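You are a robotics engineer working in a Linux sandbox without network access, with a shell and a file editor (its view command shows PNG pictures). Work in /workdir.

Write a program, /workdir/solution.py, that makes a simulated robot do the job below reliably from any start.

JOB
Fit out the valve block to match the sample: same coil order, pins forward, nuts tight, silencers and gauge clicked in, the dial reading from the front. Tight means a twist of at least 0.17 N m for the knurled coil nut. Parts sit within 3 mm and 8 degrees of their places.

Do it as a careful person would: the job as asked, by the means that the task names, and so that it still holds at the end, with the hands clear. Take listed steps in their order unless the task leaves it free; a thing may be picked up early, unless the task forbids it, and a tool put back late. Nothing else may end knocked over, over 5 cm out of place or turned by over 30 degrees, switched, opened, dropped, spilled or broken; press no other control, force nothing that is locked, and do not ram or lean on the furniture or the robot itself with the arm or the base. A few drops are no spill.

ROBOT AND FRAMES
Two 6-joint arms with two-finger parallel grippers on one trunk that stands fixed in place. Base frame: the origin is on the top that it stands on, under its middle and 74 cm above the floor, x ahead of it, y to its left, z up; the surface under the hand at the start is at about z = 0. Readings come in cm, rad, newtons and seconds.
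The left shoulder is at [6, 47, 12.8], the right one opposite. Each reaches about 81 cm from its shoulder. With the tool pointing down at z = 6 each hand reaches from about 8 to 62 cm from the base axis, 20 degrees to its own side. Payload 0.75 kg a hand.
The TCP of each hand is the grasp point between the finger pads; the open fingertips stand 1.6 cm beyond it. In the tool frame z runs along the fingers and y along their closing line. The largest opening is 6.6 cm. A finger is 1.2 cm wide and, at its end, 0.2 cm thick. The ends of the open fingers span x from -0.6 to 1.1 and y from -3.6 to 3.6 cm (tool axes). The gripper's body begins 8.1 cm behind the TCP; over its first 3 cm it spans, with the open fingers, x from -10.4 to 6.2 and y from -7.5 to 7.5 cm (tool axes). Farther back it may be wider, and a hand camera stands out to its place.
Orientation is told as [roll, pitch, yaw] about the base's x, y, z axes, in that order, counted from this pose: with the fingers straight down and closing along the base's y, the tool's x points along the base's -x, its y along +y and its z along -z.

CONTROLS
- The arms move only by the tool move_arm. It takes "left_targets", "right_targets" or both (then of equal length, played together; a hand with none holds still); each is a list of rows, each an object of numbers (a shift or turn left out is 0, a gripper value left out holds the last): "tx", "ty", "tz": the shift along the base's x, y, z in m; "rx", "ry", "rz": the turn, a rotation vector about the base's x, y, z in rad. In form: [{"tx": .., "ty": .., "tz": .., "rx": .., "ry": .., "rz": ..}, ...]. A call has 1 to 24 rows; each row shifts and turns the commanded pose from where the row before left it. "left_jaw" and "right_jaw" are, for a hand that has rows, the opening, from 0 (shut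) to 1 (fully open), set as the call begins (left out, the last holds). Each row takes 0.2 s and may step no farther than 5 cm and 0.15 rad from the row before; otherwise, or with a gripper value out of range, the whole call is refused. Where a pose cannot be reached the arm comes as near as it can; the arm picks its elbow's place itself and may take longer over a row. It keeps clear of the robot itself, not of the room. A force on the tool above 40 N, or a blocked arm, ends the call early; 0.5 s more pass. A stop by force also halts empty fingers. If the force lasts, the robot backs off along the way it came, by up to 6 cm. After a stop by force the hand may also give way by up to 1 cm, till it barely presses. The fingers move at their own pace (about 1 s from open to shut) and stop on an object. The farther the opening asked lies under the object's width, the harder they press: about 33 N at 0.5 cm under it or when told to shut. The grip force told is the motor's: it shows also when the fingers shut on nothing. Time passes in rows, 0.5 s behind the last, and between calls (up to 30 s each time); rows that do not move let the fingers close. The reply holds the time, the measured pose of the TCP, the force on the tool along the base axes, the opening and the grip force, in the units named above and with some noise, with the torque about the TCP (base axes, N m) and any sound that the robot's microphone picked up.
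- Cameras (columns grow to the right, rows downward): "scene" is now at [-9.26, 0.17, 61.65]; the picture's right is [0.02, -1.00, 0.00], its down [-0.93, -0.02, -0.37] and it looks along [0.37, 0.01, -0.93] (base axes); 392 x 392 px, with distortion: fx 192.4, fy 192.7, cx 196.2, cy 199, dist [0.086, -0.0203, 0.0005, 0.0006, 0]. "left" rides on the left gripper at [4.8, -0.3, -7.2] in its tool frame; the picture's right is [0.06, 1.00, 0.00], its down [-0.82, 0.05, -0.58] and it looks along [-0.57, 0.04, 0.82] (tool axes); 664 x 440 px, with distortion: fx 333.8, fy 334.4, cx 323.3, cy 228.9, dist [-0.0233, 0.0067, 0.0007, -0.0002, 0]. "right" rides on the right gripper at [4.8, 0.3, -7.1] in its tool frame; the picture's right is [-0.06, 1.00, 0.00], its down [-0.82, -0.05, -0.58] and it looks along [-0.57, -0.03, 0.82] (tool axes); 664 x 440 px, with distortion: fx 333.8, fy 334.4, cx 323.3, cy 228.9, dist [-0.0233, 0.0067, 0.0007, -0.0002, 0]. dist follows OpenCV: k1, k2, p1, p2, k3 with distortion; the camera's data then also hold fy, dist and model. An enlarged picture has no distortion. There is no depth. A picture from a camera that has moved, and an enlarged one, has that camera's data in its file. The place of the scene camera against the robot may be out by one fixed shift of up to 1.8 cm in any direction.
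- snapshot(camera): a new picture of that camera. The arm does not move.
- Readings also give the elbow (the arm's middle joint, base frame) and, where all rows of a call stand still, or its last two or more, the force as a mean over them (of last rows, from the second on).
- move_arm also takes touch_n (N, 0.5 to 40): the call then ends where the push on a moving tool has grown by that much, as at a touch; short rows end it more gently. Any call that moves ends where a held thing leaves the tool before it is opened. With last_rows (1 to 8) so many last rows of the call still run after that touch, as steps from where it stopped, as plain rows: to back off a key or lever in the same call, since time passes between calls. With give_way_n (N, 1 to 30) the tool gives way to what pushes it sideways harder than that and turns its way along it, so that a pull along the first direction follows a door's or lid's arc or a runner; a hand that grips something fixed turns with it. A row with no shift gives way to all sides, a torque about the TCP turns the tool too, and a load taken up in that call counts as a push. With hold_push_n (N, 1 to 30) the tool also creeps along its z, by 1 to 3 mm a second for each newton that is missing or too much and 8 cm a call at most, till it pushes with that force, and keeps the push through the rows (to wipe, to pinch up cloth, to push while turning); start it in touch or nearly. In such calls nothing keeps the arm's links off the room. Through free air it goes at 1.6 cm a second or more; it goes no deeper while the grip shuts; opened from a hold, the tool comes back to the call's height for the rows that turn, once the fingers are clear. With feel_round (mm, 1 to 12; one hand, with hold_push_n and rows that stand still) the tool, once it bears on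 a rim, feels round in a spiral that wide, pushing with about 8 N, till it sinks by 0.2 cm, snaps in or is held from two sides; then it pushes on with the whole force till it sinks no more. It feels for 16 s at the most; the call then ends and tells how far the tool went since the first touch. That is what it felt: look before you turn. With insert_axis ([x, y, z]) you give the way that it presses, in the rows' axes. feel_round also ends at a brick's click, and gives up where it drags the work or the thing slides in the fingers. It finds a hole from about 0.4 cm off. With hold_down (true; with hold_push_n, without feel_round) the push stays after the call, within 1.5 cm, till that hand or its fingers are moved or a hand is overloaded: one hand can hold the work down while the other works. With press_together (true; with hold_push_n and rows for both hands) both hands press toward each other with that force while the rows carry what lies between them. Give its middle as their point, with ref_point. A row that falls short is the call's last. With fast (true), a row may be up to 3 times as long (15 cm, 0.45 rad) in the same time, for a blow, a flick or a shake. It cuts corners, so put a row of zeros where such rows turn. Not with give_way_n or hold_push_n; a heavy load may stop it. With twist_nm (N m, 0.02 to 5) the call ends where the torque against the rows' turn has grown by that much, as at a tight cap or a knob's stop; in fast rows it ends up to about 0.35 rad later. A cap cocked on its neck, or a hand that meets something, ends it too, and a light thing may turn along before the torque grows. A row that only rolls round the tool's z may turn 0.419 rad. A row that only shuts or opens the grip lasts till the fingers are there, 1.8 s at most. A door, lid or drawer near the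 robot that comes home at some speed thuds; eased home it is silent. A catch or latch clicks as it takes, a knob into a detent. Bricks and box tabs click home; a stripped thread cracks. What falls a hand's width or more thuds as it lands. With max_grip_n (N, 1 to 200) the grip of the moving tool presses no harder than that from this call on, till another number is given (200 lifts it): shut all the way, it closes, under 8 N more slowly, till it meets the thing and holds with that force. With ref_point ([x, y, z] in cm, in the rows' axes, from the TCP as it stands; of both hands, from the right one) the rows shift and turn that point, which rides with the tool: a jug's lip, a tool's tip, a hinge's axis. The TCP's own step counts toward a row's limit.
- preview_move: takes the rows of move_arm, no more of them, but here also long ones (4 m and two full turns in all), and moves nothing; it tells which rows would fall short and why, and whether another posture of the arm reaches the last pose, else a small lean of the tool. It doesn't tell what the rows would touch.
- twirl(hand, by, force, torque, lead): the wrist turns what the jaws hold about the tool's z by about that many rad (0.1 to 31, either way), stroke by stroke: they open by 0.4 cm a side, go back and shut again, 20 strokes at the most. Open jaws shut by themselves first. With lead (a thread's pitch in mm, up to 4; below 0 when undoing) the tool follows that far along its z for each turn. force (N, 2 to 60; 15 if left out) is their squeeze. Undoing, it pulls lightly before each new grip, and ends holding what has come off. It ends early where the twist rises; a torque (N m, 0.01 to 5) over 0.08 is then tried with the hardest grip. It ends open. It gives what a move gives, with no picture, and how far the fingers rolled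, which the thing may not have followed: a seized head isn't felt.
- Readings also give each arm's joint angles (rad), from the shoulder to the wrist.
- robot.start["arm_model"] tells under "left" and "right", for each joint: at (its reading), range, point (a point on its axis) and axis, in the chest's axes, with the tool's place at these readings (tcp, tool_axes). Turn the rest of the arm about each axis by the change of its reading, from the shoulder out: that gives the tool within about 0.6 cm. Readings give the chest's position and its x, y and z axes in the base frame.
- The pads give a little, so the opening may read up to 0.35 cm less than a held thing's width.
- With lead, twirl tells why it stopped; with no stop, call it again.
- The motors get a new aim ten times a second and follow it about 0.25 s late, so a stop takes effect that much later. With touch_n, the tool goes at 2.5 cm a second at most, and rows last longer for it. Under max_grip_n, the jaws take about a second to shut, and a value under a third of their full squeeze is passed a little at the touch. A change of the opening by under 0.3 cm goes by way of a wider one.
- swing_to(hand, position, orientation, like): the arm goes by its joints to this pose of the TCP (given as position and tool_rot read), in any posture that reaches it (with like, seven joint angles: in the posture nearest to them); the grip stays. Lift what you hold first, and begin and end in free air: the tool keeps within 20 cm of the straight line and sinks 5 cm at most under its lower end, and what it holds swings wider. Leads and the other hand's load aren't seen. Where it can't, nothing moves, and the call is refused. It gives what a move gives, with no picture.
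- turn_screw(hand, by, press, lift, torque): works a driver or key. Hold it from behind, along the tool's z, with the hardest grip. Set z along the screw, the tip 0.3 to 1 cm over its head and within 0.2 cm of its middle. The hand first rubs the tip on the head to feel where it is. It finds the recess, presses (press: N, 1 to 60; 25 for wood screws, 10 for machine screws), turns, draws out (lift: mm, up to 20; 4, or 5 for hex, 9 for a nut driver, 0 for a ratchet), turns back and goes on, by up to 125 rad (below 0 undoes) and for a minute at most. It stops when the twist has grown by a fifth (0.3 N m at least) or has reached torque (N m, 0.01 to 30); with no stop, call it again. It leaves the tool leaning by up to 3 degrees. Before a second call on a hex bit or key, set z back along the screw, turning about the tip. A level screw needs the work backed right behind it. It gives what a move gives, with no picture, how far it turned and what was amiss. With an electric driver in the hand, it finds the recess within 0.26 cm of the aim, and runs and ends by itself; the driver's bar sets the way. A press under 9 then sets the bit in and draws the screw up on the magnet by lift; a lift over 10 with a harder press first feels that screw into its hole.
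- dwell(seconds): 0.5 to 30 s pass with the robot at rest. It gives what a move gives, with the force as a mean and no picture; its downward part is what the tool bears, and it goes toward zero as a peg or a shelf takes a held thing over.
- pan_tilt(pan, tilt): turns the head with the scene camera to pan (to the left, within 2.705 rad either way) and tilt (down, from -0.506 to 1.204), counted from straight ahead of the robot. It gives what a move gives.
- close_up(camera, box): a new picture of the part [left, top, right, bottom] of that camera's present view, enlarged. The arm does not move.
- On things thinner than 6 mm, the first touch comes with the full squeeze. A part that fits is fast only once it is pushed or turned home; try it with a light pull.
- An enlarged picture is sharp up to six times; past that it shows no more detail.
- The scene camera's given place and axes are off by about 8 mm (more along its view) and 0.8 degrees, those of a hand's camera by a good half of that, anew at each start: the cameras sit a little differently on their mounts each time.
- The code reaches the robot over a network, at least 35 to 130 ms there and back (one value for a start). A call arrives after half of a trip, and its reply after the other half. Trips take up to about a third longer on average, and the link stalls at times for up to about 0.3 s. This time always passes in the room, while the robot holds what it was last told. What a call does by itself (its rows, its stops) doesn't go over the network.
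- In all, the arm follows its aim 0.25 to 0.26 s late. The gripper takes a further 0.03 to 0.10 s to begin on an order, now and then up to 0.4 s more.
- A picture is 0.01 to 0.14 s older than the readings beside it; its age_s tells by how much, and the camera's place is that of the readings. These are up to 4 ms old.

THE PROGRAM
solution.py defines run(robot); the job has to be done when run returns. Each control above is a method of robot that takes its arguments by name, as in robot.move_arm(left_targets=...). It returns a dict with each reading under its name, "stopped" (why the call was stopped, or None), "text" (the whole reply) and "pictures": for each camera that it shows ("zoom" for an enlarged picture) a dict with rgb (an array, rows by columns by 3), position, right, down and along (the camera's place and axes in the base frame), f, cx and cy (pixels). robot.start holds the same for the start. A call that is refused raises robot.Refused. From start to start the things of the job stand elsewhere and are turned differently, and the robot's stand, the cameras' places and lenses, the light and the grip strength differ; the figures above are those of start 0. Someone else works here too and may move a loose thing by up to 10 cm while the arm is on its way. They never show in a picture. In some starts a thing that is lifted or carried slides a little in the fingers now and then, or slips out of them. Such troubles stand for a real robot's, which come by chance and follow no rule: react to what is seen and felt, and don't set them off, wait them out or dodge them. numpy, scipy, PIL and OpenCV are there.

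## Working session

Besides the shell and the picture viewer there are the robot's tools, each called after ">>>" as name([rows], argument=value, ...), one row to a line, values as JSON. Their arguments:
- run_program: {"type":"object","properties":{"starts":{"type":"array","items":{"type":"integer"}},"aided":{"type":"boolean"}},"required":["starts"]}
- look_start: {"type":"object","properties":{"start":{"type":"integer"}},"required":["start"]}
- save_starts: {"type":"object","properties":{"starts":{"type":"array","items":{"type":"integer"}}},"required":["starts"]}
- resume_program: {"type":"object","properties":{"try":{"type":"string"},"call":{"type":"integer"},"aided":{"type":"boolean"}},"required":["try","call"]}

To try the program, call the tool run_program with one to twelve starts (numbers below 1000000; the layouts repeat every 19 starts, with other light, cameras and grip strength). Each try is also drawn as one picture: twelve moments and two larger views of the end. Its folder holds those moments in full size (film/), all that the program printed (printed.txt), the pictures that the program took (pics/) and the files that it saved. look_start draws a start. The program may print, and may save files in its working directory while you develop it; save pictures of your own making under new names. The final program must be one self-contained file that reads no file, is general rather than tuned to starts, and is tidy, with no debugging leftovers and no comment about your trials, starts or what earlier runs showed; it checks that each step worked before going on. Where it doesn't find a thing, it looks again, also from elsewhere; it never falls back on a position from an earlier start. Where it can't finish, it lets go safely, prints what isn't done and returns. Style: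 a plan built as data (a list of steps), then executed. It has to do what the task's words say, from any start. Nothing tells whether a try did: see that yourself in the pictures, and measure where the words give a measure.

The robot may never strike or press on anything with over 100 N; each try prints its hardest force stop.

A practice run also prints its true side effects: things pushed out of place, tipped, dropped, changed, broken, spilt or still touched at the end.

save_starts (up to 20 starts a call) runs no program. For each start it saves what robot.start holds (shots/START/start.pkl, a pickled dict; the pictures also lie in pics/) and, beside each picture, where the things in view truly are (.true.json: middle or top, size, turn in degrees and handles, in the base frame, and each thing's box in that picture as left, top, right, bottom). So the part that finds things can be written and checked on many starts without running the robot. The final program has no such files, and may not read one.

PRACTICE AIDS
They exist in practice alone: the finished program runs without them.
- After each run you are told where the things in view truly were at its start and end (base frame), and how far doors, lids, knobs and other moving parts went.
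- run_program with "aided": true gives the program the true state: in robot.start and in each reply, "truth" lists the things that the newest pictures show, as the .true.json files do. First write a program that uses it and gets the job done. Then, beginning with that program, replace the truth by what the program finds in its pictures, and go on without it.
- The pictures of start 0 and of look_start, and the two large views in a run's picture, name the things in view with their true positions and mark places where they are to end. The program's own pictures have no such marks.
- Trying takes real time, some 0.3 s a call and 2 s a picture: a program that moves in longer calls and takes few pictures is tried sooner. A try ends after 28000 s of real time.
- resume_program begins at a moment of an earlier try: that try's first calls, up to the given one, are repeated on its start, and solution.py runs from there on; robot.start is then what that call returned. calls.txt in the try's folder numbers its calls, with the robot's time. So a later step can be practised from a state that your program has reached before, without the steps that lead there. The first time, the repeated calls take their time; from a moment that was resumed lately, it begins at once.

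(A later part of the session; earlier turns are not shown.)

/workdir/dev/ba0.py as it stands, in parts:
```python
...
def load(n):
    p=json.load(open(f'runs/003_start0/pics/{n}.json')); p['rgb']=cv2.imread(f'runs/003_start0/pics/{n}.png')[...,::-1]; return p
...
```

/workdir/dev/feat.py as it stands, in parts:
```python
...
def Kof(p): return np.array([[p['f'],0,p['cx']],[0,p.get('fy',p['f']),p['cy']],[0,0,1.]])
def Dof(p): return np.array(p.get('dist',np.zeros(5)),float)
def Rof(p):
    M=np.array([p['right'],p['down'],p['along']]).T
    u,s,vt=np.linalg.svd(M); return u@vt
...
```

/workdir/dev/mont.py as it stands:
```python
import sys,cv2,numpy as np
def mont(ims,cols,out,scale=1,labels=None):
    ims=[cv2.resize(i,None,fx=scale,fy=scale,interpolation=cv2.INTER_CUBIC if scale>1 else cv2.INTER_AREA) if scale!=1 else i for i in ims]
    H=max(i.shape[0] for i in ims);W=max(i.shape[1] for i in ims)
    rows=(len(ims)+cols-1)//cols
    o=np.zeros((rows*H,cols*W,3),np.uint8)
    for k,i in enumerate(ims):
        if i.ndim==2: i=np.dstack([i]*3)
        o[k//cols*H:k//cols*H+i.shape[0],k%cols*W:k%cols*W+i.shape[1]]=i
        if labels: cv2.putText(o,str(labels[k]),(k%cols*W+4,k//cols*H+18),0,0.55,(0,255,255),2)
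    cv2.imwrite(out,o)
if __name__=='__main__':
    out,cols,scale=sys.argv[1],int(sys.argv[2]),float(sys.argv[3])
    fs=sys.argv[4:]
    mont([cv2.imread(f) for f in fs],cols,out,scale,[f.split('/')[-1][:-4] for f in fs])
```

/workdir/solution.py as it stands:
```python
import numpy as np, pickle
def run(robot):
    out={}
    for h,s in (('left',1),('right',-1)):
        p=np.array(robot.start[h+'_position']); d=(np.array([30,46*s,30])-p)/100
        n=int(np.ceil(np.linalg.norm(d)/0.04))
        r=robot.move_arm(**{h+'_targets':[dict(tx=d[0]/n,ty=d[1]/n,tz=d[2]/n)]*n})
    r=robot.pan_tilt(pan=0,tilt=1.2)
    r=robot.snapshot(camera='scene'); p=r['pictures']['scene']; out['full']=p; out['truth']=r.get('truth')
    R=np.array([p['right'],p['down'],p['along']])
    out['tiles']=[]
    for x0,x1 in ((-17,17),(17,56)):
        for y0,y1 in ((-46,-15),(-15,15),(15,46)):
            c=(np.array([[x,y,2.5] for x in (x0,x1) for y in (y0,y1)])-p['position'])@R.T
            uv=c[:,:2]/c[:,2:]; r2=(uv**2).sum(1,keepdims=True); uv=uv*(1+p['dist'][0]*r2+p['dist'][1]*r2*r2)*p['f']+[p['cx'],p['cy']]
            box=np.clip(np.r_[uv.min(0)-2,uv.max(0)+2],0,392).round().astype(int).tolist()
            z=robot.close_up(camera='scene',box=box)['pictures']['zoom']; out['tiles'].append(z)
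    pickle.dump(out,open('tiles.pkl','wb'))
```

View /workdir/start0/pics/000_scene.png

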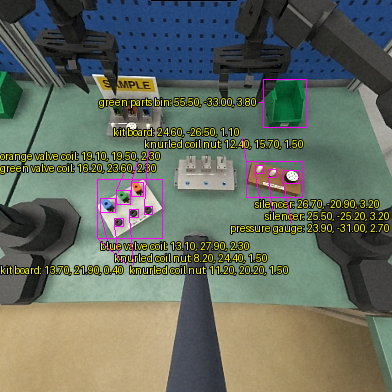

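```bash
cd /workdir; ls runs/003_start0/pics runs/007_start0 runs/007_start0/pics shots/0 shots/0/pics; cat shots/0/pics/*scene*.true.json | head -60; python3 dev/mont.py v/a.png 3 0.8 runs/007_start0/pics/*zoom*.png
```

```text
runs/003_start0/pics:
000_left.json
000_left.png
000_right.json
000_right.png
000_scene.json
000_scene.png
001_zoom.json
001_zoom.png
002_zoom.json
002_zoom.png
003_zoom.json
003_zoom.png
004_zoom.json
004_zoom.png
011_left.json
011_left.png
012_zoom.json
012_zoom.png
014_left.json
014_left.png
015_zoom.json
015_zoom.png
019_left.json
019_left.png
021_left.json
021_left.png
025_left.json
025_left.png
027_left.json
027_left.png
028_zoom.json
028_zoom.png
030_right.json
030_right.png
032_right.json
032_right.png
033_zoom.json
033_zoom.png
037_left.json
037_left.png
038_zoom.json
038_zoom.png

runs/007_start0:
calls.txt
film
film.png
pics
printed.txt
solution.py
tiles.pkl

runs/007_start0/pics:
000_left.json
000_left.png
000_right.json
000_right.png
000_scene.json
000_scene.png
005_scene.json
005_scene.png
006_zoom.json
006_zoom.png
007_zoom.json
007_zoom.png
008_zoom.json
008_zoom.png
009_zoom.json
009_zoom.png
010_zoom.json
010_zoom.png
011_zoom.json
011_zoom.png

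shots/0:
pics
start.pkl

shots/0/pics:
000_left.json
000_left.png
000_left.true.json
000_right.json
000_right.png
000_right.true.json
000_scene.json
000_scene.png
000_scene.true.json
{"time_s": 0.0, "things": [{"name": "green valve coil", "centre": [16.2, 23.6, 2.3], "size": [2.2, 4.2, 3.0], "yaw": -46.0, "tilt": 0, "foot_top_z": [0.8, 3.8], "box": [116, 190, 130, 204]}, {"name": "orange valve coil", "centre": [19.1, 19.5, 2.3], "size": [2.2, 4.2, 3.0], "yaw": -60.0, "tilt": 0, "foot_top_z": [0.8, 3.8], "box": [131, 182, 143, 196]}, {"name": "blue valve coil", "centre": [13.1, 27.9, 2.3], "size": [2.2, 4.2, 3.0], "yaw": -50.0, "tilt": 0, "foot_top_z": [0.8, 3.8], "box": [100, 198, 115, 212]}, {"name": "knurled coil nut", "centre": [8.2, 24.4, 1.5], "size": [2.4, 2.4, 1.4], "yaw": -54.0, "tilt": 0, "foot_top_z": [0.8, 2.2], "box": [114, 218, 123, 226]}, {"name": "knurled coil nut", "centre": [11.2, 20.2, 1.5], "size": [2.4, 2.4, 1.4], "yaw": -54.0, "tilt": 0, "foot_top_z": [0.8, 2.2], "box": [129, 209, 138, 217]}, {"name": "knurled coil nut", "centre": [12.4, 15.7, 1.5], "size": [2.4, 2.4, 1.4], "yaw": 4.0, "tilt": 0, "foot_top_z": [0.8, 2.2], "box": [144, 206, 152, 214]}, {"name": "silencer", "centre": [26.7, -20.9, 3.2], "size": [1.6, 1.6, 4.9], "yaw": -106.0, "tilt": 0, "foot_top_z": [0.7, 5.6], "box": [255, 165, 263, 173]}, {"name": "silencer", "centre": [25.5, -25.2, 3.2], "size": [1.6, 1.6, 4.9], "yaw": -106.0, "tilt": 0, "foot_top_z": [0.7, 5.6], "box": [268, 169, 276, 177]}, {"name": "pressure gauge", "centre": [23.9, -31.0, 2.7], "size": [4.0, 4.0, 4.0], "yaw": -106.0, "tilt": 0, "foot_top_z": [0.7, 4.7], "box": [283, 170, 299, 183]}, {"name": "kit board", "centre": [24.6, -26.5, 1.1], "size": [17.0, 8.0, 2.2], "yaw": -106.0, "tilt": 0, "foot_top_z": [0.0, 2.2],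 "box": [246, 161, 302, 197]}, {"name": "kit board", "centre": [13.7, 21.9, 0.4], "size": [17.0, 13.0, 0.8], "yaw": -54.0, "tilt": 0, "foot_top_z": [0.0, 0.8], "box": [97, 179, 162, 238]}, {"name": "green parts bin", "centre": [55.5, -33.0, 3.8], "size": [11.8, 15.0, 7.5], "yaw": -88.0, "tilt": 0, "foot_top_z": [0.0, 7.5], "box": [263, 79, 306, 127]}]}
```

View /workdir/v/a.png

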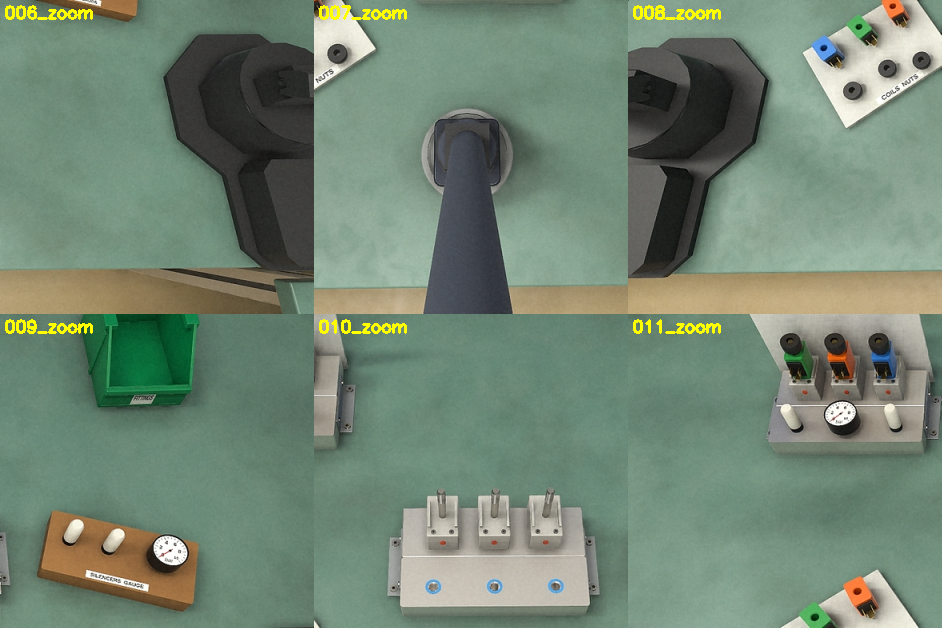

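```bash
cd /workdir; cd runs/003_start0/pics; python3 /workdir/dev/mont.py /workdir/v/b.png 3 0.9 011_left.png 012_zoom.png 014_left.png 015_zoom.png 019_left.png 021_left.png 025_left.png 027_left.png 028_zoom.png 030_right.png 032_right.png 033_zoom.png 037_left.png 038_zoom.png
```

```text
(no output)
```

View /workdir/v/b.png

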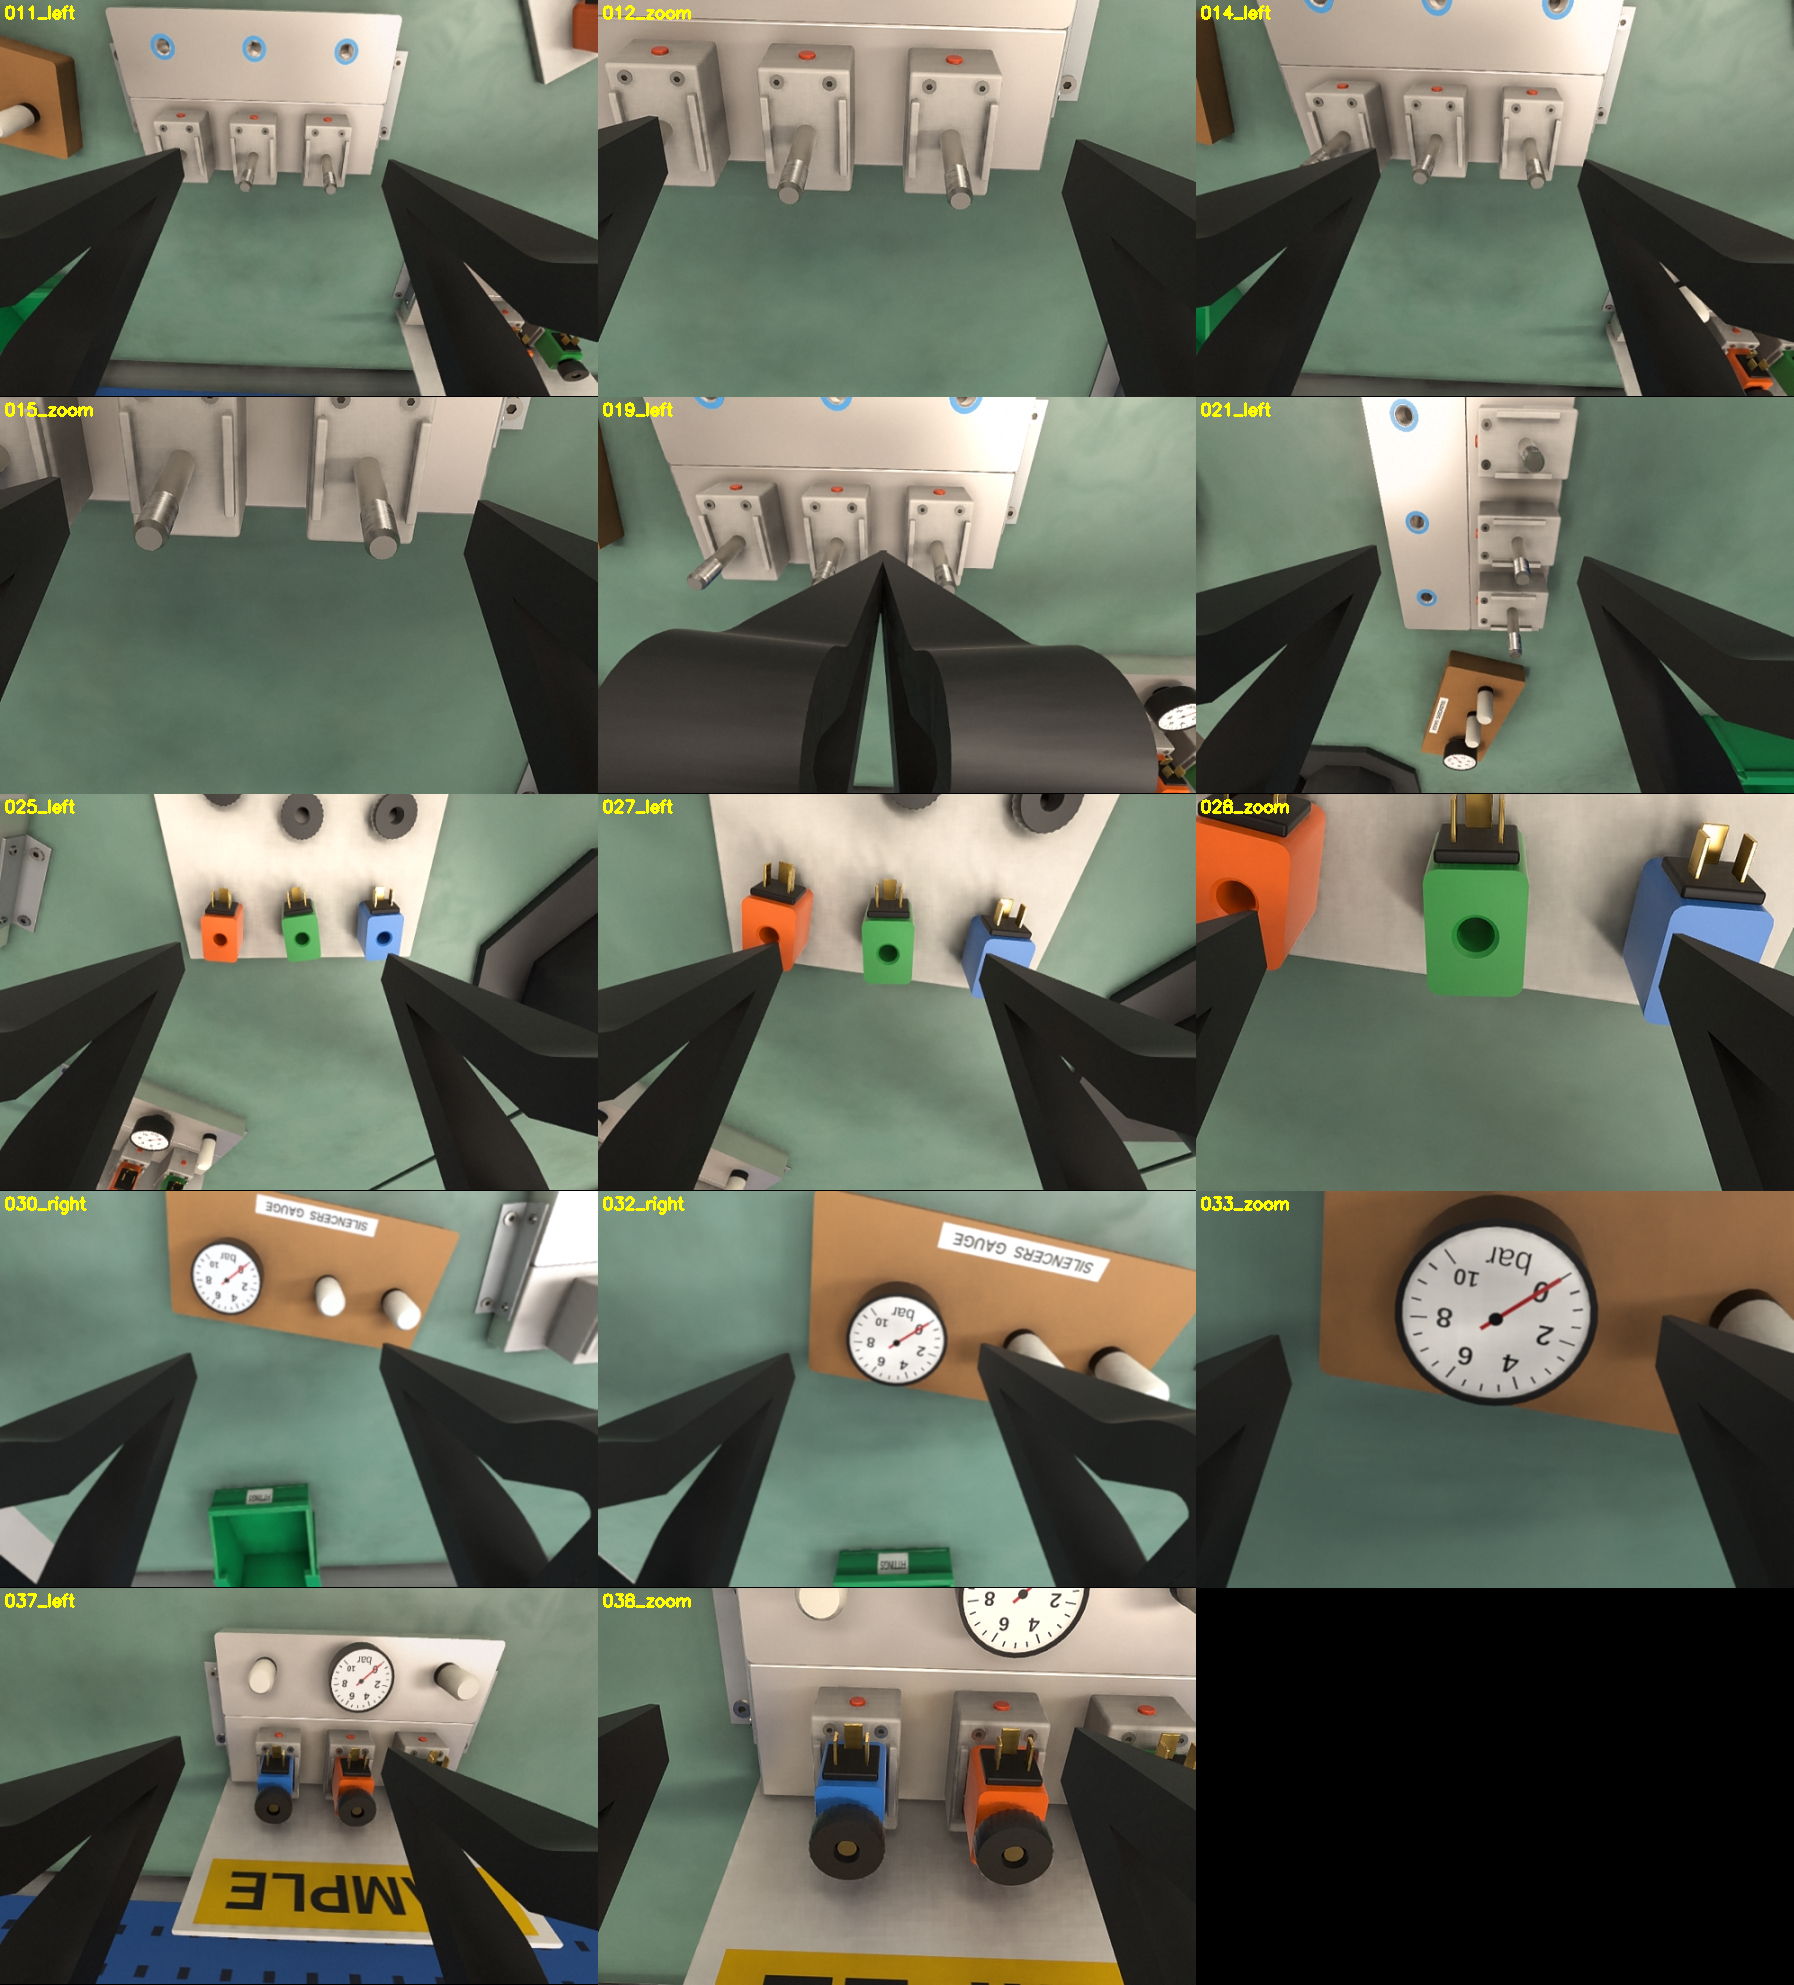

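>>> run_program(starts=[10,12,13,16,17])

```text
start 10: the program ran to its end; ended at 3 s after 10 calls; force stops 0; side effects: none; picture: runs/008_start10/film.png
truly, at the start (base frame, cm): green valve coil middle [9.4, 29.3, 2.3], turned -7.0 degrees; orange valve coil middle [11.7, 24.7, 2.3], turned -80.0 degrees; blue valve coil middle [8.9, 34.6, 2.3], turned -70.0 degrees; knurled coil nut middle [1.2, 33.3, 1.5], turned 51.0 degrees; knurled coil nut middle [4.5, 28.0, 1.5], turned -74.0 degrees; knurled coil nut middle [5.9, 23.0, 1.5], turned -74.0 degrees; silencer middle [24.4, -14.3, 3.2], turned -125.0 degrees; silencer middle [21.8, -18.0, 3.2], turned -125.0 degrees; pressure gauge middle [14.5, -27.2, 2.0], turned -148.0 degrees; kit board middle [7.4, 28.8, 0.4], turned -74.0 degrees; kit board middle [20.5, -18.9, 1.1], turned -125.0 degrees; green parts bin middle [50.5, -23.0, 3.8], turned -88.0 degrees
truly, at the end (base frame, cm): green valve coil middle [9.4, 29.3, 2.3], turned -7.0 degrees; orange valve coil middle [11.7, 24.7, 2.3], turned -80.0 degrees; blue valve coil middle [8.9, 34.6, 2.3], turned -70.0 degrees; knurled coil nut middle [1.2, 33.3, 1.5], turned 51.0 degrees; knurled coil nut middle [4.5, 28.0, 1.5], turned -74.0 degrees; knurled coil nut middle [5.9, 23.0, 1.5], turned -74.0 degrees; silencer middle [24.4, -14.3, 3.2], turned -125.0 degrees; silencer middle [21.8, -18.0, 3.2], turned -125.0 degrees; pressure gauge middle [14.5, -27.2, 2.0], turned -148.0 degrees; kit board middle [7.4, 28.8, 0.4], turned -74.0 degrees; kit board middle [20.5, -18.9, 1.1], turned -125.0 degrees; green parts bin middle [50.5, -23.0, 3.8], turned -88.0 degrees

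start 12: the program ran to its end; ended at 4 s after 10 calls; force stops 0; side effects: none; picture: runs/008_start12/film.png
truly, at the start (base frame, cm): green valve coil middle [6.6, 25.2, 2.3], turned -66.0 degrees; orange valve coil middle [8.0, 20.3, 2.3], turned -80.0 degrees; blue valve coil middle [5.2, 30.2, 2.3], turned -70.0 degrees; knurled coil nut middle [-0.2, 30.4, 1.5], turned 90.0 degrees; knurled coil nut middle [0.8, 23.6, 1.5], turned -74.0 degrees; knurled coil nut middle [2.2, 18.6, 1.5], turned -74.0 degrees; silencer middle [12.5, -10.4, 0.8], turned 126.0 degrees; silencer middle [15.9, -19.5, 3.2], turned -88.0 degrees; pressure gauge middle [16.1, -25.5, 2.7], turned -88.0 degrees; green parts bin middle [45.5, -28.0, 3.8], turned -88.0 degrees; kit board middle [3.7, 24.4, 0.4], turned -74.0 degrees; kit board middle [15.5, -21.0, 1.1], turned -88.0 degrees
truly, at the end (base frame, cm): green valve coil middle [6.6, 25.2, 2.3], turned -66.0 degrees; orange valve coil middle [8.0, 20.3, 2.3], turned -80.0 degrees; blue valve coil middle [5.2, 30.2, 2.3], turned -70.0 degrees; knurled coil nut middle [-0.2, 30.4, 1.5], turned 90.0 degrees; knurled coil nut middle [0.8, 23.6, 1.5], turned -74.0 degrees; knurled coil nut middle [2.2, 18.6, 1.5], turned -74.0 degrees; silencer middle [12.5, -10.4, 0.8], turned 126.0 degrees; silencer middle [15.9, -19.5, 3.2], turned -88.0 degrees; pressure gauge middle [16.1, -25.5, 2.7], turned -88.0 degrees; green parts bin middle [45.5, -28.0, 3.8], turned -88.0 degrees; kit board middle [15.5, -21.0, 1.1], turned -88.0 degrees

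start 13: the program ran to its end; ended at 6 s after 10 calls; force stops 0; side effects: none; picture: runs/008_start13/film.png
truly, at the start (base frame, cm): green valve coil middle [27.2, 20.5, 2.3], turned -65.0 degrees; orange valve coil middle [28.7, 15.6, 2.3], turned -79.0 degrees; blue valve coil middle [25.6, 25.5, 2.3], turned -69.0 degrees; knurled coil nut middle [19.9, 23.7, 1.5], turned -73.0 degrees; knurled coil nut middle [21.4, 18.7, 1.5], turned -73.0 degrees; knurled coil nut middle [23.0, 13.8, 1.5], turned -73.0 degrees; silencer middle [29.0, -20.1, 2.5], turned 132.0 degrees; silencer middle [8.1, -18.7, 3.2], turned -57.0 degrees; pressure gauge middle [13.0, -28.8, 2.0], turned -177.0 degrees; kit board middle [24.3, 19.6, 0.4], turned -73.0 degrees; kit board middle [8.5, -20.3, 1.1], turned -57.0 degrees; green parts bin middle [50.5, -38.0, 3.8], turned -88.0 degrees
truly, at the end (base frame, cm): green valve coil middle [27.2, 20.5, 2.3], turned -65.0 degrees; orange valve coil middle [28.7, 15.6, 2.3], turned -79.0 degrees; blue valve coil middle [25.6, 25.5, 2.3], turned -69.0 degrees; knurled coil nut middle [19.9, 23.7, 1.5], turned -73.0 degrees; knurled coil nut middle [21.4, 18.7, 1.5], turned -73.0 degrees; knurled coil nut middle [23.0, 13.8, 1.5], turned -73.0 degrees; silencer middle [29.0, -20.1, 2.5], turned 132.0 degrees; silencer middle [8.1, -18.7, 3.2], turned -57.0 degrees; pressure gauge middle [13.0, -28.8, 2.0], turned -177.0 degrees; green parts bin middle [50.5, -38.0, 3.8], turned -88.0 degrees; kit board middle [24.3, 19.6, 0.4], turned -73.0 degrees; green parts bin middle [50.5, 71.0, 3.8], turned -87.0 degrees; kit board middle [8.5, -20.3, 1.1], turned -57.0 degrees

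start 16: the program ran to its end; ended at 6 s after 10 calls; force stops 0; side effects: none; picture: runs/008_start16/film.png
truly, at the start (base frame, cm): green valve coil middle [9.9, -24.1, 2.3], turned 108.0 degrees; orange valve coil middle [7.4, -19.5, 2.3], turned 48.0 degrees; blue valve coil middle [10.8, -29.2, 2.3], turned 104.0 degrees; knurled coil nut middle [16.7, -28.3, 1.5], turned 100.0 degrees; knurled coil nut middle [16.6, -21.8, 1.5], turned 81.0 degrees; knurled coil nut middle [15.0, -18.0, 1.5], turned 100.0 degrees; silencer middle [29.0, 15.9, 3.2], turned 104.0 degrees; silencer middle [27.9, 20.3, 3.2], turned 104.0 degrees; pressure gauge middle [10.4, 25.8, 2.0], turned 177.0 degrees; kit board middle [28.0, 21.9, 1.1], turned 104.0 degrees; kit board middle [12.9, -23.6, 0.4], turned 100.0 degrees
truly, at the end (base frame, cm): green valve coil middle [9.9, -24.1, 2.3], turned 108.0 degrees; orange valve coil middle [7.4, -19.5, 2.3], turned 48.0 degrees; blue valve coil middle [10.8, -29.2, 2.3], turned 104.0 degrees; knurled coil nut middle [16.7, -28.3, 1.5], turned 100.0 degrees; knurled coil nut middle [16.6, -21.8, 1.5], turned 81.0 degrees; knurled coil nut middle [15.0, -18.0, 1.5], turned 100.0 degrees; silencer middle [29.0, 15.9, 3.2], turned 104.0 degrees; silencer middle [27.9, 20.3, 3.2], turned 104.0 degrees; pressure gauge middle [10.4, 25.8, 2.0], turned 177.0 degrees; kit board middle [28.0, 21.9, 1.1], turned 104.0 degrees; kit board middle [12.9, -23.6, 0.4], turned 100.0 degrees

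start 17: the program ran to its end; ended at 6 s after 10 calls; force stops 0; side effects: none; picture: runs/008_start17/film.png
truly, at the start (base frame, cm): green valve coil middle [17.0, 14.8, 2.3], turned -98.0 degrees; orange valve coil middle [15.0, 10.0, 2.3], turned 22.0 degrees; blue valve coil middle [18.5, 19.8, 2.3], turned -102.0 degrees; knurled coil nut middle [12.7, 21.5, 1.5], turned -106.0 degrees; knurled coil nut middle [11.3, 16.6, 1.5], turned -106.0 degrees; knurled coil nut middle [9.8, 11.6, 1.5], turned -106.0 degrees; silencer middle [15.9, -18.5, 2.5], turned 38.0 degrees; silencer middle [36.2, -17.6, 3.2], turned -120.0 degrees; pressure gauge middle [33.3, -22.8, 2.7], turned -120.0 degrees; kit board middle [35.0, -18.7, 1.1], turned -120.0 degrees; kit board middle [14.2, 15.7, 0.4], turned -106.0 degrees; green parts bin middle [55.5, -33.0, 3.8], turned -88.0 degrees
truly, at the end (base frame, cm): green valve coil middle [17.0, 14.8, 2.3], turned -98.0 degrees; orange valve coil middle [15.0, 10.0, 2.3], turned 22.0 degrees; blue valve coil middle [18.5, 19.8, 2.3], turned -102.0 degrees; knurled coil nut middle [12.7, 21.5, 1.5], turned -106.0 degrees; knurled coil nut middle [11.3, 16.6, 1.5], turned -106.0 degrees; knurled coil nut middle [9.8, 11.6, 1.5], turned -106.0 degrees; silencer middle [15.9, -18.5, 2.5], turned 38.0 degrees; silencer middle [36.2, -17.6, 3.2], turned -120.0 degrees; pressure gauge middle [33.3, -22.8, 2.7], turned -120.0 degrees; kit board middle [35.0, -18.7, 1.1], turned -120.0 degrees; green parts bin middle [55.5, -33.0, 3.8], turned -88.0 degrees
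```

```bash
cd /workdir; cat > dev/mos.py <<'E'
import sys,pickle,glob; sys.path.insert(0,'dev')
from feat import *; from mont import mont
def mosaic(tiles,z=2.5,res=0.1):
    xs=np.arange(52,-17,-res); ys=np.arange(46,-46,-res)
    Y,X=np.meshgrid(ys,xs); P=np.dstack([X,Y,0*X+z]); out=np.zeros(X.shape+(3,),np.uint8)
    for t in tiles:
        c=(P-t['position'])@Rof(t); u=c[...,0]/c[...,2]*t['f']+t['cx']; v=c[...,1]/c[...,2]*t['f']+t['cy']
        h,w=t['rgb'].shape[:2]; ok=(u>0)&(v>0)&(u<w-1)&(v<h-1)
        out[ok]=cv2.remap(t['rgb'],u.astype('f4'),v.astype('f4'),cv2.INTER_LINEAR)[ok]
    return out
if __name__=='__main__':
    ims=[]
    for s in sys.argv[1:]:
        d=pickle.load(open(sorted(glob.glob(f'runs/*_start{s}/tiles.pkl'))[-1],'rb')); ims.append(mosaic(d['tiles'])[...,::-1]); print([ (round(t['f']),t['rgb'].shape) for t in d['tiles']])
    mont(ims,2,'v/a.png',1,sys.argv[1:])
E
python3 dev/mos.py 16 12 17 7
```

```text
[(567, (392, 392, 3)), (627, (392, 392, 3)), (571, (392, 392, 3)), (716, (392, 392, 3)), (794, (392, 392, 3)), (715, (392, 392, 3))]
[(573, (392, 392, 3)), (627, (392, 392, 3)), (571, (392, 392, 3)), (719, (392, 392, 3)), (797, (392, 392, 3)), (717, (392, 392, 3))]
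[(568, (392, 392, 3)), (632, (392, 392, 3)), (571, (392, 392, 3)), (716, (392, 392, 3)), (802, (392, 392, 3)), (722, (392, 392, 3))]
[(572, (392, 392, 3)), (637, (392, 392, 3)), (571, (392, 392, 3)), (727, (392, 392, 3)), (809, (392, 392, 3)), (724, (392, 392, 3))]
```

View /workdir/v/a.png

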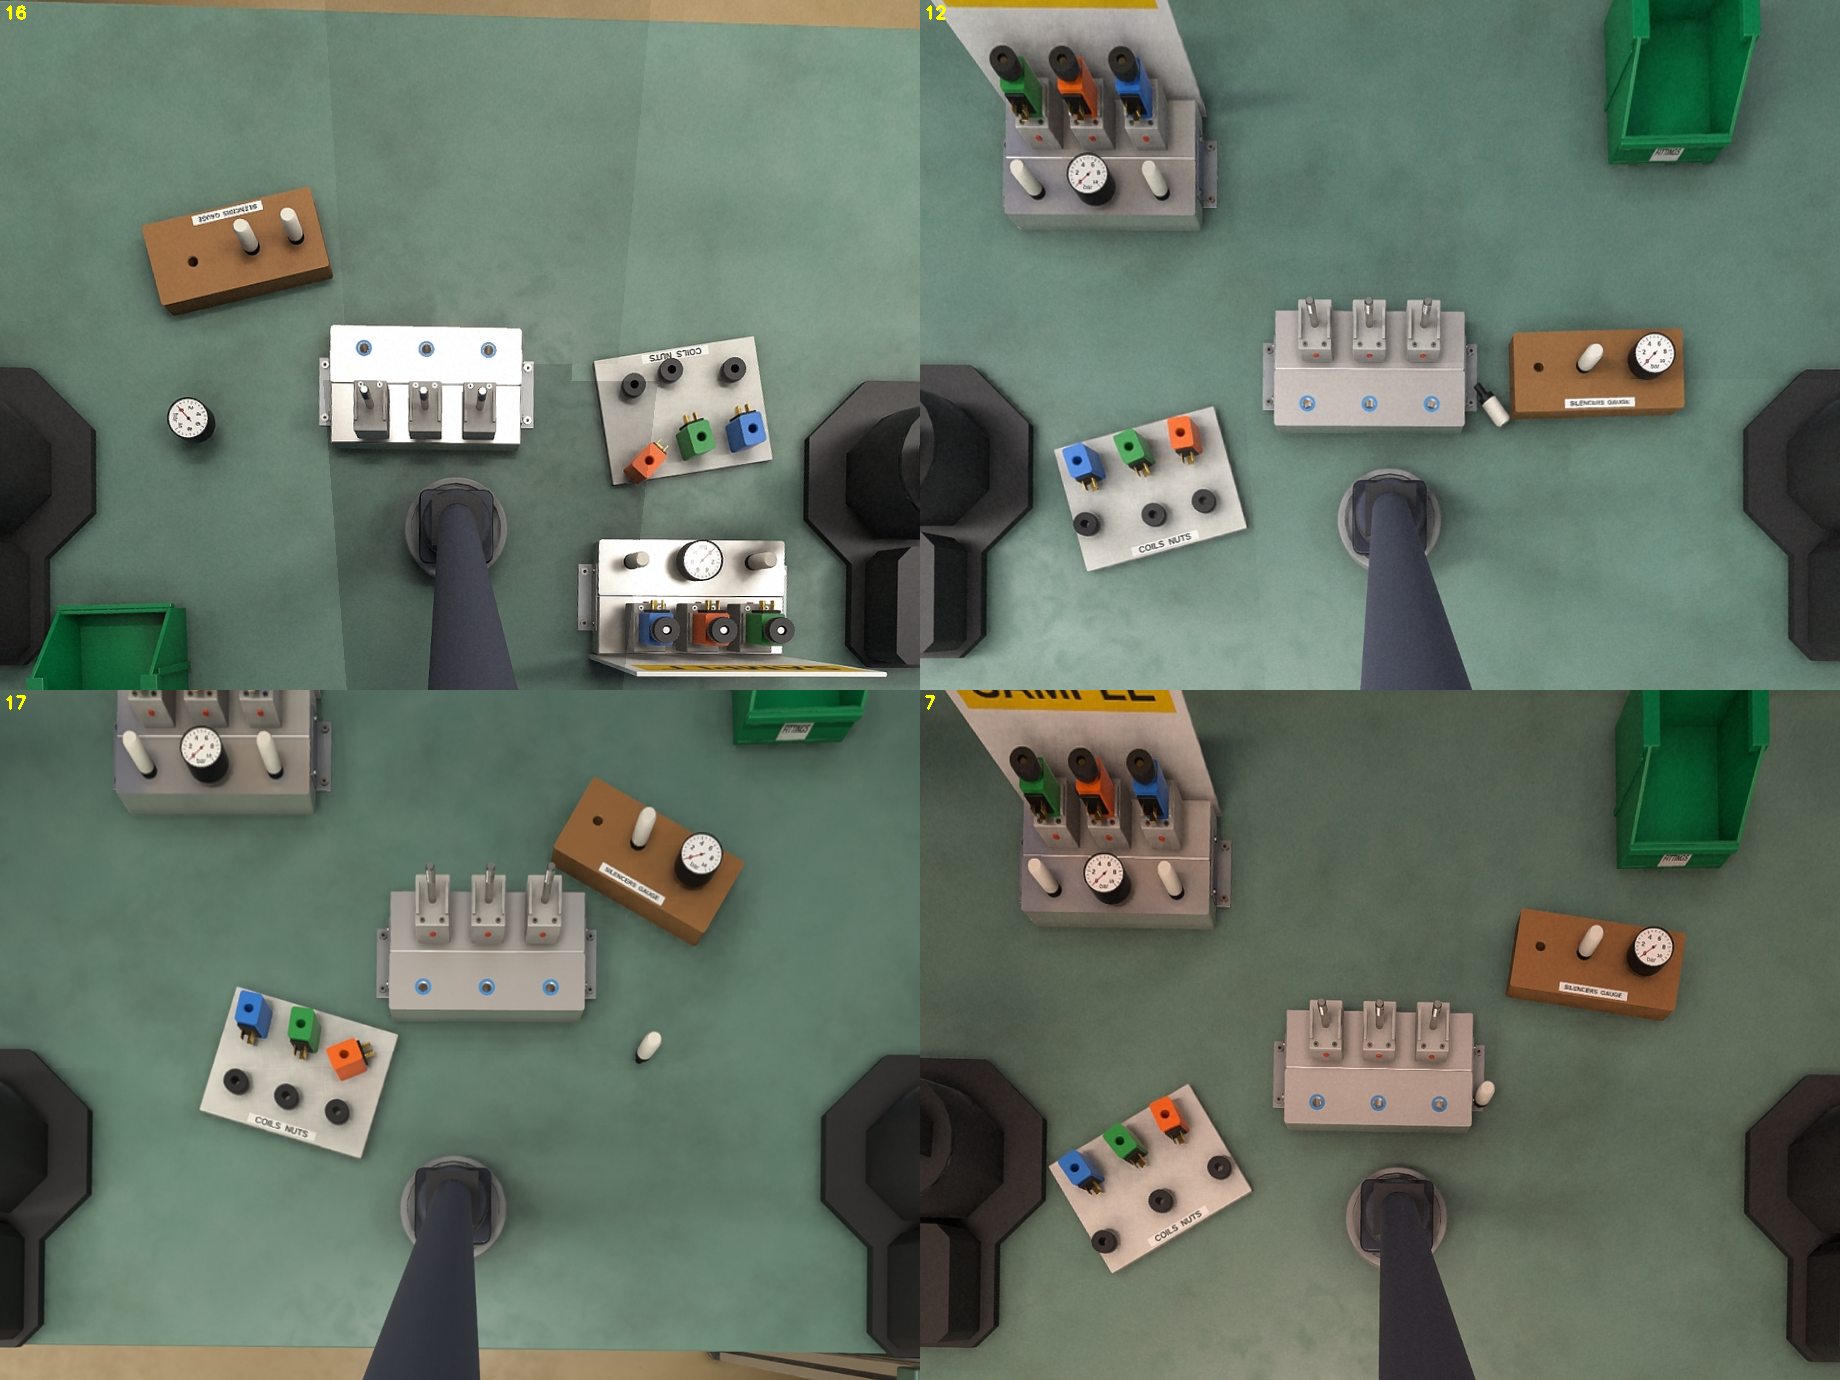

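```bash
cd /workdir; cat runs/003_start0/pics/015_zoom.json; echo; cat runs/003_start0/pics/014_left.json; echo; python3 - <<'E'
import sys,pickle; sys.path.insert(0,'dev')
from feat import *; from mont import mont
m,fr=pickle.load(open('dev/frames.pkl','rb')); print(m,len(fr))
D=pickle.load(open('runs/004_start0/log.pkl','rb'));L=D['log']
print(D['model']['left'])
ims=[]
for f in fr[::5]:
    p=L[f['i']]['pic'];T=f['T']
    c=cv2.projectPoints((T@[6.7,0,5.5,1])[None,:3],np.zeros(3),np.zeros(3),Kof(p),Dof(p))[0][0,0]
    ims.append(cv2.getRectSubPix(p['rgb'],(100,100),tuple(c))[...,::-1])
mont(ims,6,'v/a.png',3,[f['i'] for f in fr[::5]])
E
```

```text
{"position": [22.15, 0.03, 20.97], "right": [-0.0652, 0.9978, -0.0087], "down": [0.8163, 0.0583, 0.5746], "along": [0.5739, 0.0303, -0.8184], "f": 666.0, "cx": 314.3, "cy": 218.2, "age_s": 0.053}
{"position": [22.16, 0.03, 20.98], "right": [-0.0652, 0.9978, -0.0088], "down": [0.8163, 0.0584, 0.5746], "along": [0.5739, 0.0302, -0.8184], "f": 333.8, "cx": 323.3, "cy": 228.9, "fy": 334.4, "dist": [-0.0233, 0.0067, 0.0007, -0.0002, 0], "model": "radial", "age_s": 0.029}
[6.404      4.256      1.72       5.36869763 4.82941105 2.93931492
 0.92916545 0.82010356] 89
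{'at': [0.62675, 0.07819, 0.0, 1.39626, -0.00087, 1.68162, 0.62308], 'range': [[-3.05433, 3.05433], [-1.81514, 1.22173], [0.0, 0.0], [0.03491, 3.10669], [-3.05433, 3.05433], [-1.8326, 2.19911], [-3.05433, 3.05433]], 'point': [[6.0, 47.0, -4.8], [6.0, 47.0, 0.0], [6.0, 47.0, 0.0], [12.71, 42.14, 29.45], [28.83, 30.47, 31.37], [36.89, 24.63, 32.34], [36.77, 24.73, 21.86]], 'axis': [[0.0, 0.0, -1.0], [0.5865, 0.8099, 0.0], [0.0, 0.0, 0.0], [0.5865, 0.8099, 0.0], [-0.8062, 0.5838, -0.0963], [0.5864, 0.81, 0.0009], [0.0112, -0.0092, 0.9999]], 'slides': [False, False, False, False, False, False, False], 'tcp': [36.68, 24.81, 12.36], 'tool_axes': [[-0.9999, 0.0028, 0.0104], [0.0029, 1.0, 0.0092], [-0.0104, 0.0092, -0.9999]]}
```

View /workdir/v/a.png

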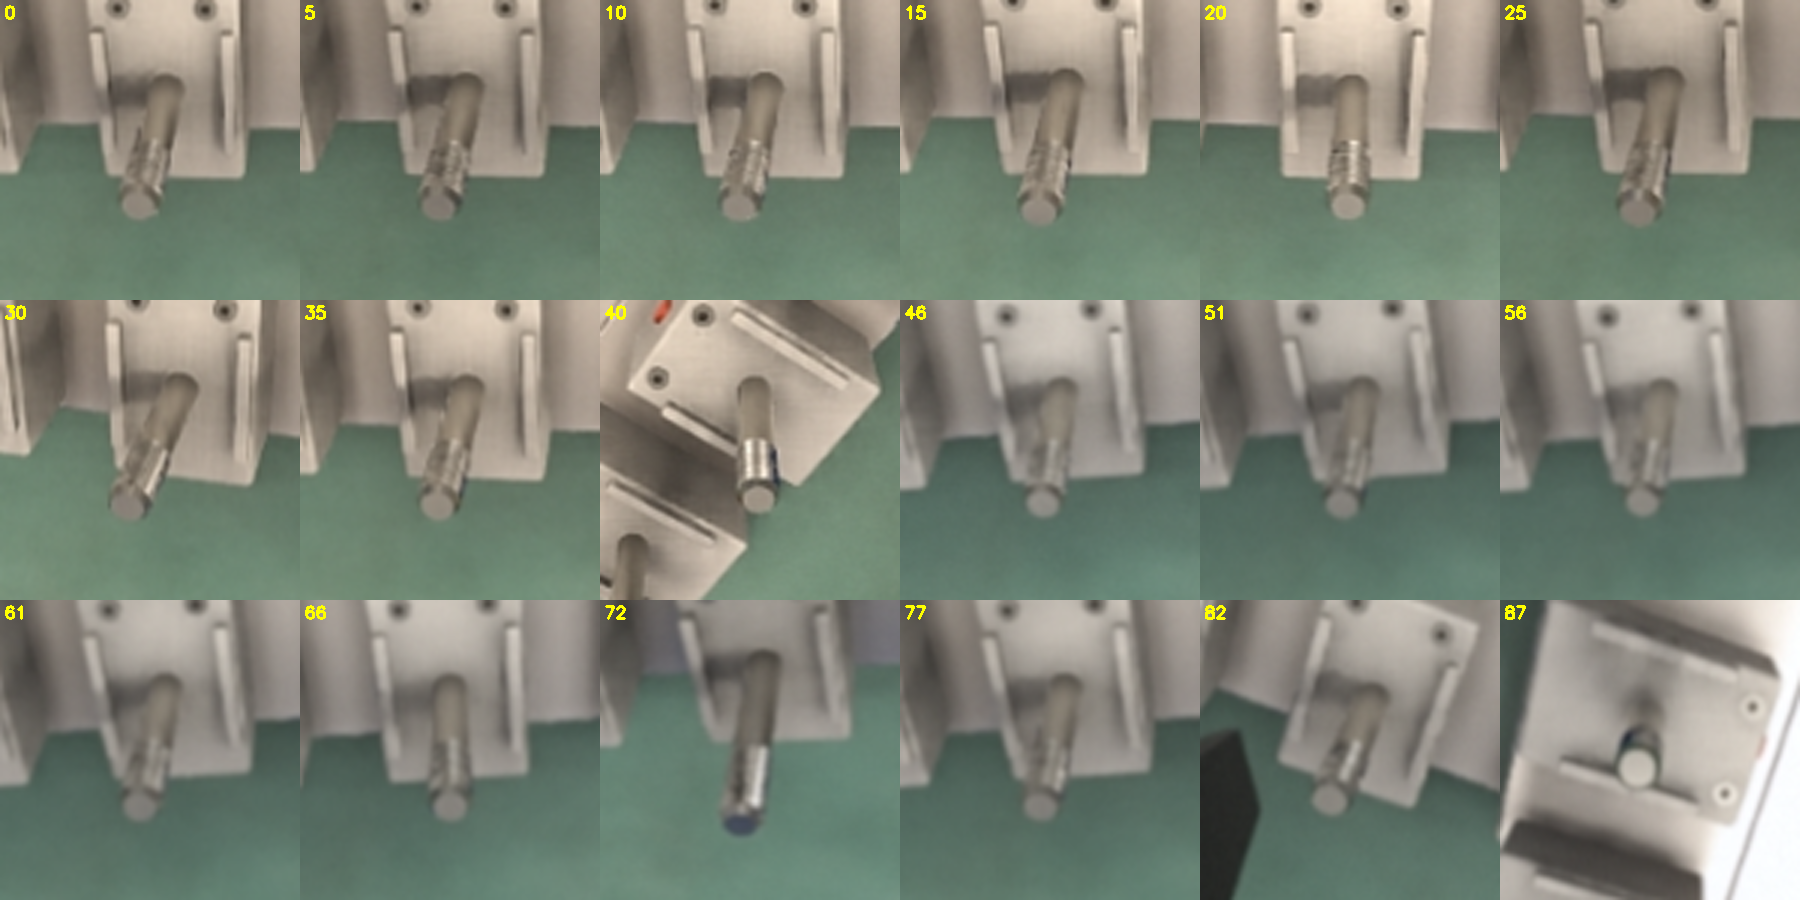

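```bash
cd /workdir; python3 dev/ba4.py | head -24; cat runs/006_start0/solution.py | head -70
```

```text
left [-0.489 -0.462  1.46   4.757 -0.283 -7.204 -0.041  0.058  0.01 ] [0.022 0.028 0.03  0.012 0.01  0.009]
right [-0.468 -0.498  1.575  4.752  0.285 -7.154  0.     0.163  0.002] [0.02  0.026 0.027 0.008 0.012 0.007]
[ 0.     8.991  4.116  0.003 -0.002 -0.   ]
[ 0.97  21.717 -3.258  2.452 -0.012] 
 [[ 0.004  0.008 -0.01   0.016 -0.015 -0.045]
 [ 0.001 -0.002  0.002  0.155  0.259 -0.111]
 [-0.     0.     0.     0.     0.     0.   ]] 
 [[-0.008  0.002  0.006 -0.01   0.016  0.044]
 [-0.    -0.004  0.002  0.581  0.189 -0.777]
 [ 0.    -0.     0.     0.    -0.    -0.   ]] 0.9476344485594683 [6.212 4.129 1.668 5.208 4.685 2.851 0.901 0.796]
[0.001 0.053 0.024 0.061 0.001 0.001 0.001 0.002 0.001 0.001 0.008 0.001 0.001 0.008 0.012 0.01  0.037 0.    0.    0.    0.    0.    0.    0.001 0.001 0.002 0.001 0.001 0.008 0.001 0.001 0.008 0.014
 0.013 0.037 0.    0.    0.    0.    0.    0.   ]
[1.136 1.053 1.311 0.626 0.973 0.35 ]
[ 0.97  21.704 -3.274  2.244 -0.012] 
 [[ 0.005  0.006 -0.021  0.016 -0.015 -0.045]
 [ 0.001 -0.002  0.002  0.157  0.255  0.097]
 [-0.     0.     0.003  0.011  0.009  0.   ]] 
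 [[-0.007 -0.    -0.004 -0.01   0.015  0.044]
 [-0.    -0.004  0.002  0.58   0.192 -0.587]
 [ 0.     0.     0.003  0.016 -0.     0.   ]] 0.929983862862341 [6.215 4.13  1.669 5.21  4.687 2.852 0.902 0.796]
[0.001 0.064 0.052 0.117 0.001 0.001 0.005 0.011 0.001 0.002 0.008 0.001 0.001 0.008 0.013 0.01  0.114 0.02  0.    0.003 0.006 0.006 0.02  0.001 0.005 0.012 0.001 0.002 0.008 0.001 0.001 0.008 0.014
 0.013 0.114 0.02  0.    0.003 0.006 0.006 0.02 ]
[1.126 0.99  1.308 0.62  0.952 0.349]
left 0 [ 0.233 -0.224  0.096] [0.012 0.012 0.005]
import sys; sys.path.insert(0,'/workdir/dev')
from kin import *
import pickle
np.set_printoptions(precision=1,suppress=True,linewidth=200)
def run(robot):
    h='left'; K=Kin(robot.start['arm_model'][h]); log=[]
    st={}
    def note(tag,r,show=True):
        q=K.ik(readT(r,h),np.array(r[h+'_joint angles'])[J]); T,Jm,_,_=K.fk(q,True); Jm[:3]/=100
        tau=Jm.T@np.r_[r[h+'_wrist_force'],r[h+'_wrist_torque']]
        log.append((tag,r['clock'],st['qc'].copy(),q,tau,{k:v for k,v in r.items() if k!='pictures'})); st['q']=q; st['r']=r
        if show: print(tag,'e',(q-st['qc'])*1000,'tau',np.round(tau,2).tolist(),r[h+'_position'],r[h+'_wrist_force'],r[h+'_wrist_torque'],r['stopped'])
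        return q
    def send(tag,qs,show=True,**k):
        rows=[];T=K.fk(st['qc'])
        for q in qs:
            N=K.fk(q); d=np.r_[(N[:3,3]-T[:3,3])/100,Rot.from_matrix(N[:3,:3]@T[:3,:3].T).as_rotvec()]
            rows.append(dict(zip(('tx','ty','tz','rx','ry','rz'),map(float,d)))); T=N
        st['qc']=np.array(qs[-1])
        r=robot.move_arm(left_targets=rows,**k); return note(tag,r,show)
    def swing(p):
        r=robot.swing_to(hand=h,position=p,orientation=[0,0,0])
        st['qc']=K.ik(pose(R0,p),np.array(r[h+'_joint angles'])[J]); st['q0']=st['qc'].copy(); note('swing',r)
    r=robot.move_arm(right_targets=[dict(ty=-0.04)]*6)
    swing([26,5,15])
    rng=np.random.default_rng(0)
    # random joint moves at several places: raw data for the friction model
    for c in ([26,3,14],[15,25,8],[10,32,8],[35,10,14]):
        qb=K.ik(pose(R0,c),st['qc'])
        n=12; q0=st['qc'].copy(); send('far',[q0+(qb-q0)*k/n for k in range(1,n+1)]+[qb]*2,False)
        for i in range(45):
            amp=rng.choice([0.008,0.02,0.04])
            q=st['qc']+amp*rng.uniform(-1,1,6)*[.6,1.3,1,1,1,1]; q=q+0.25*(qb-q)
            n=int(rng.choice([1,2,4])); q0=st['qc'].copy()
            send('rnd%d'%n,[q0+(q-q0)*k/n for k in range(1,n+1)]+[q],False)
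    swing([35,8,10]); 
    send('close',[st['q0']]*2,left_jaw=0)
    for z in [6,4,3,2.5,2,1.5,1,0.5,0,-0.5,-1,-1.5,-2,-2.5,-3,-4,-5]:
        q=K.ik(pose(R0,[35,8,z]),st['qc']); send('z%.1f'%z,[(q+st['qc'])/2,q,q,q])
        if abs(log[-1][5]['left_wrist_force'][2])>25: break
    for z in np.arange(z+1,6):
        q=K.ik(pose(R0,[35,8,z]),st['qc']); send('z%.1f'%z,[(q+st['qc'])/2,q,q,q])
    pickle.dump(log,open('log.pkl','wb'))
```

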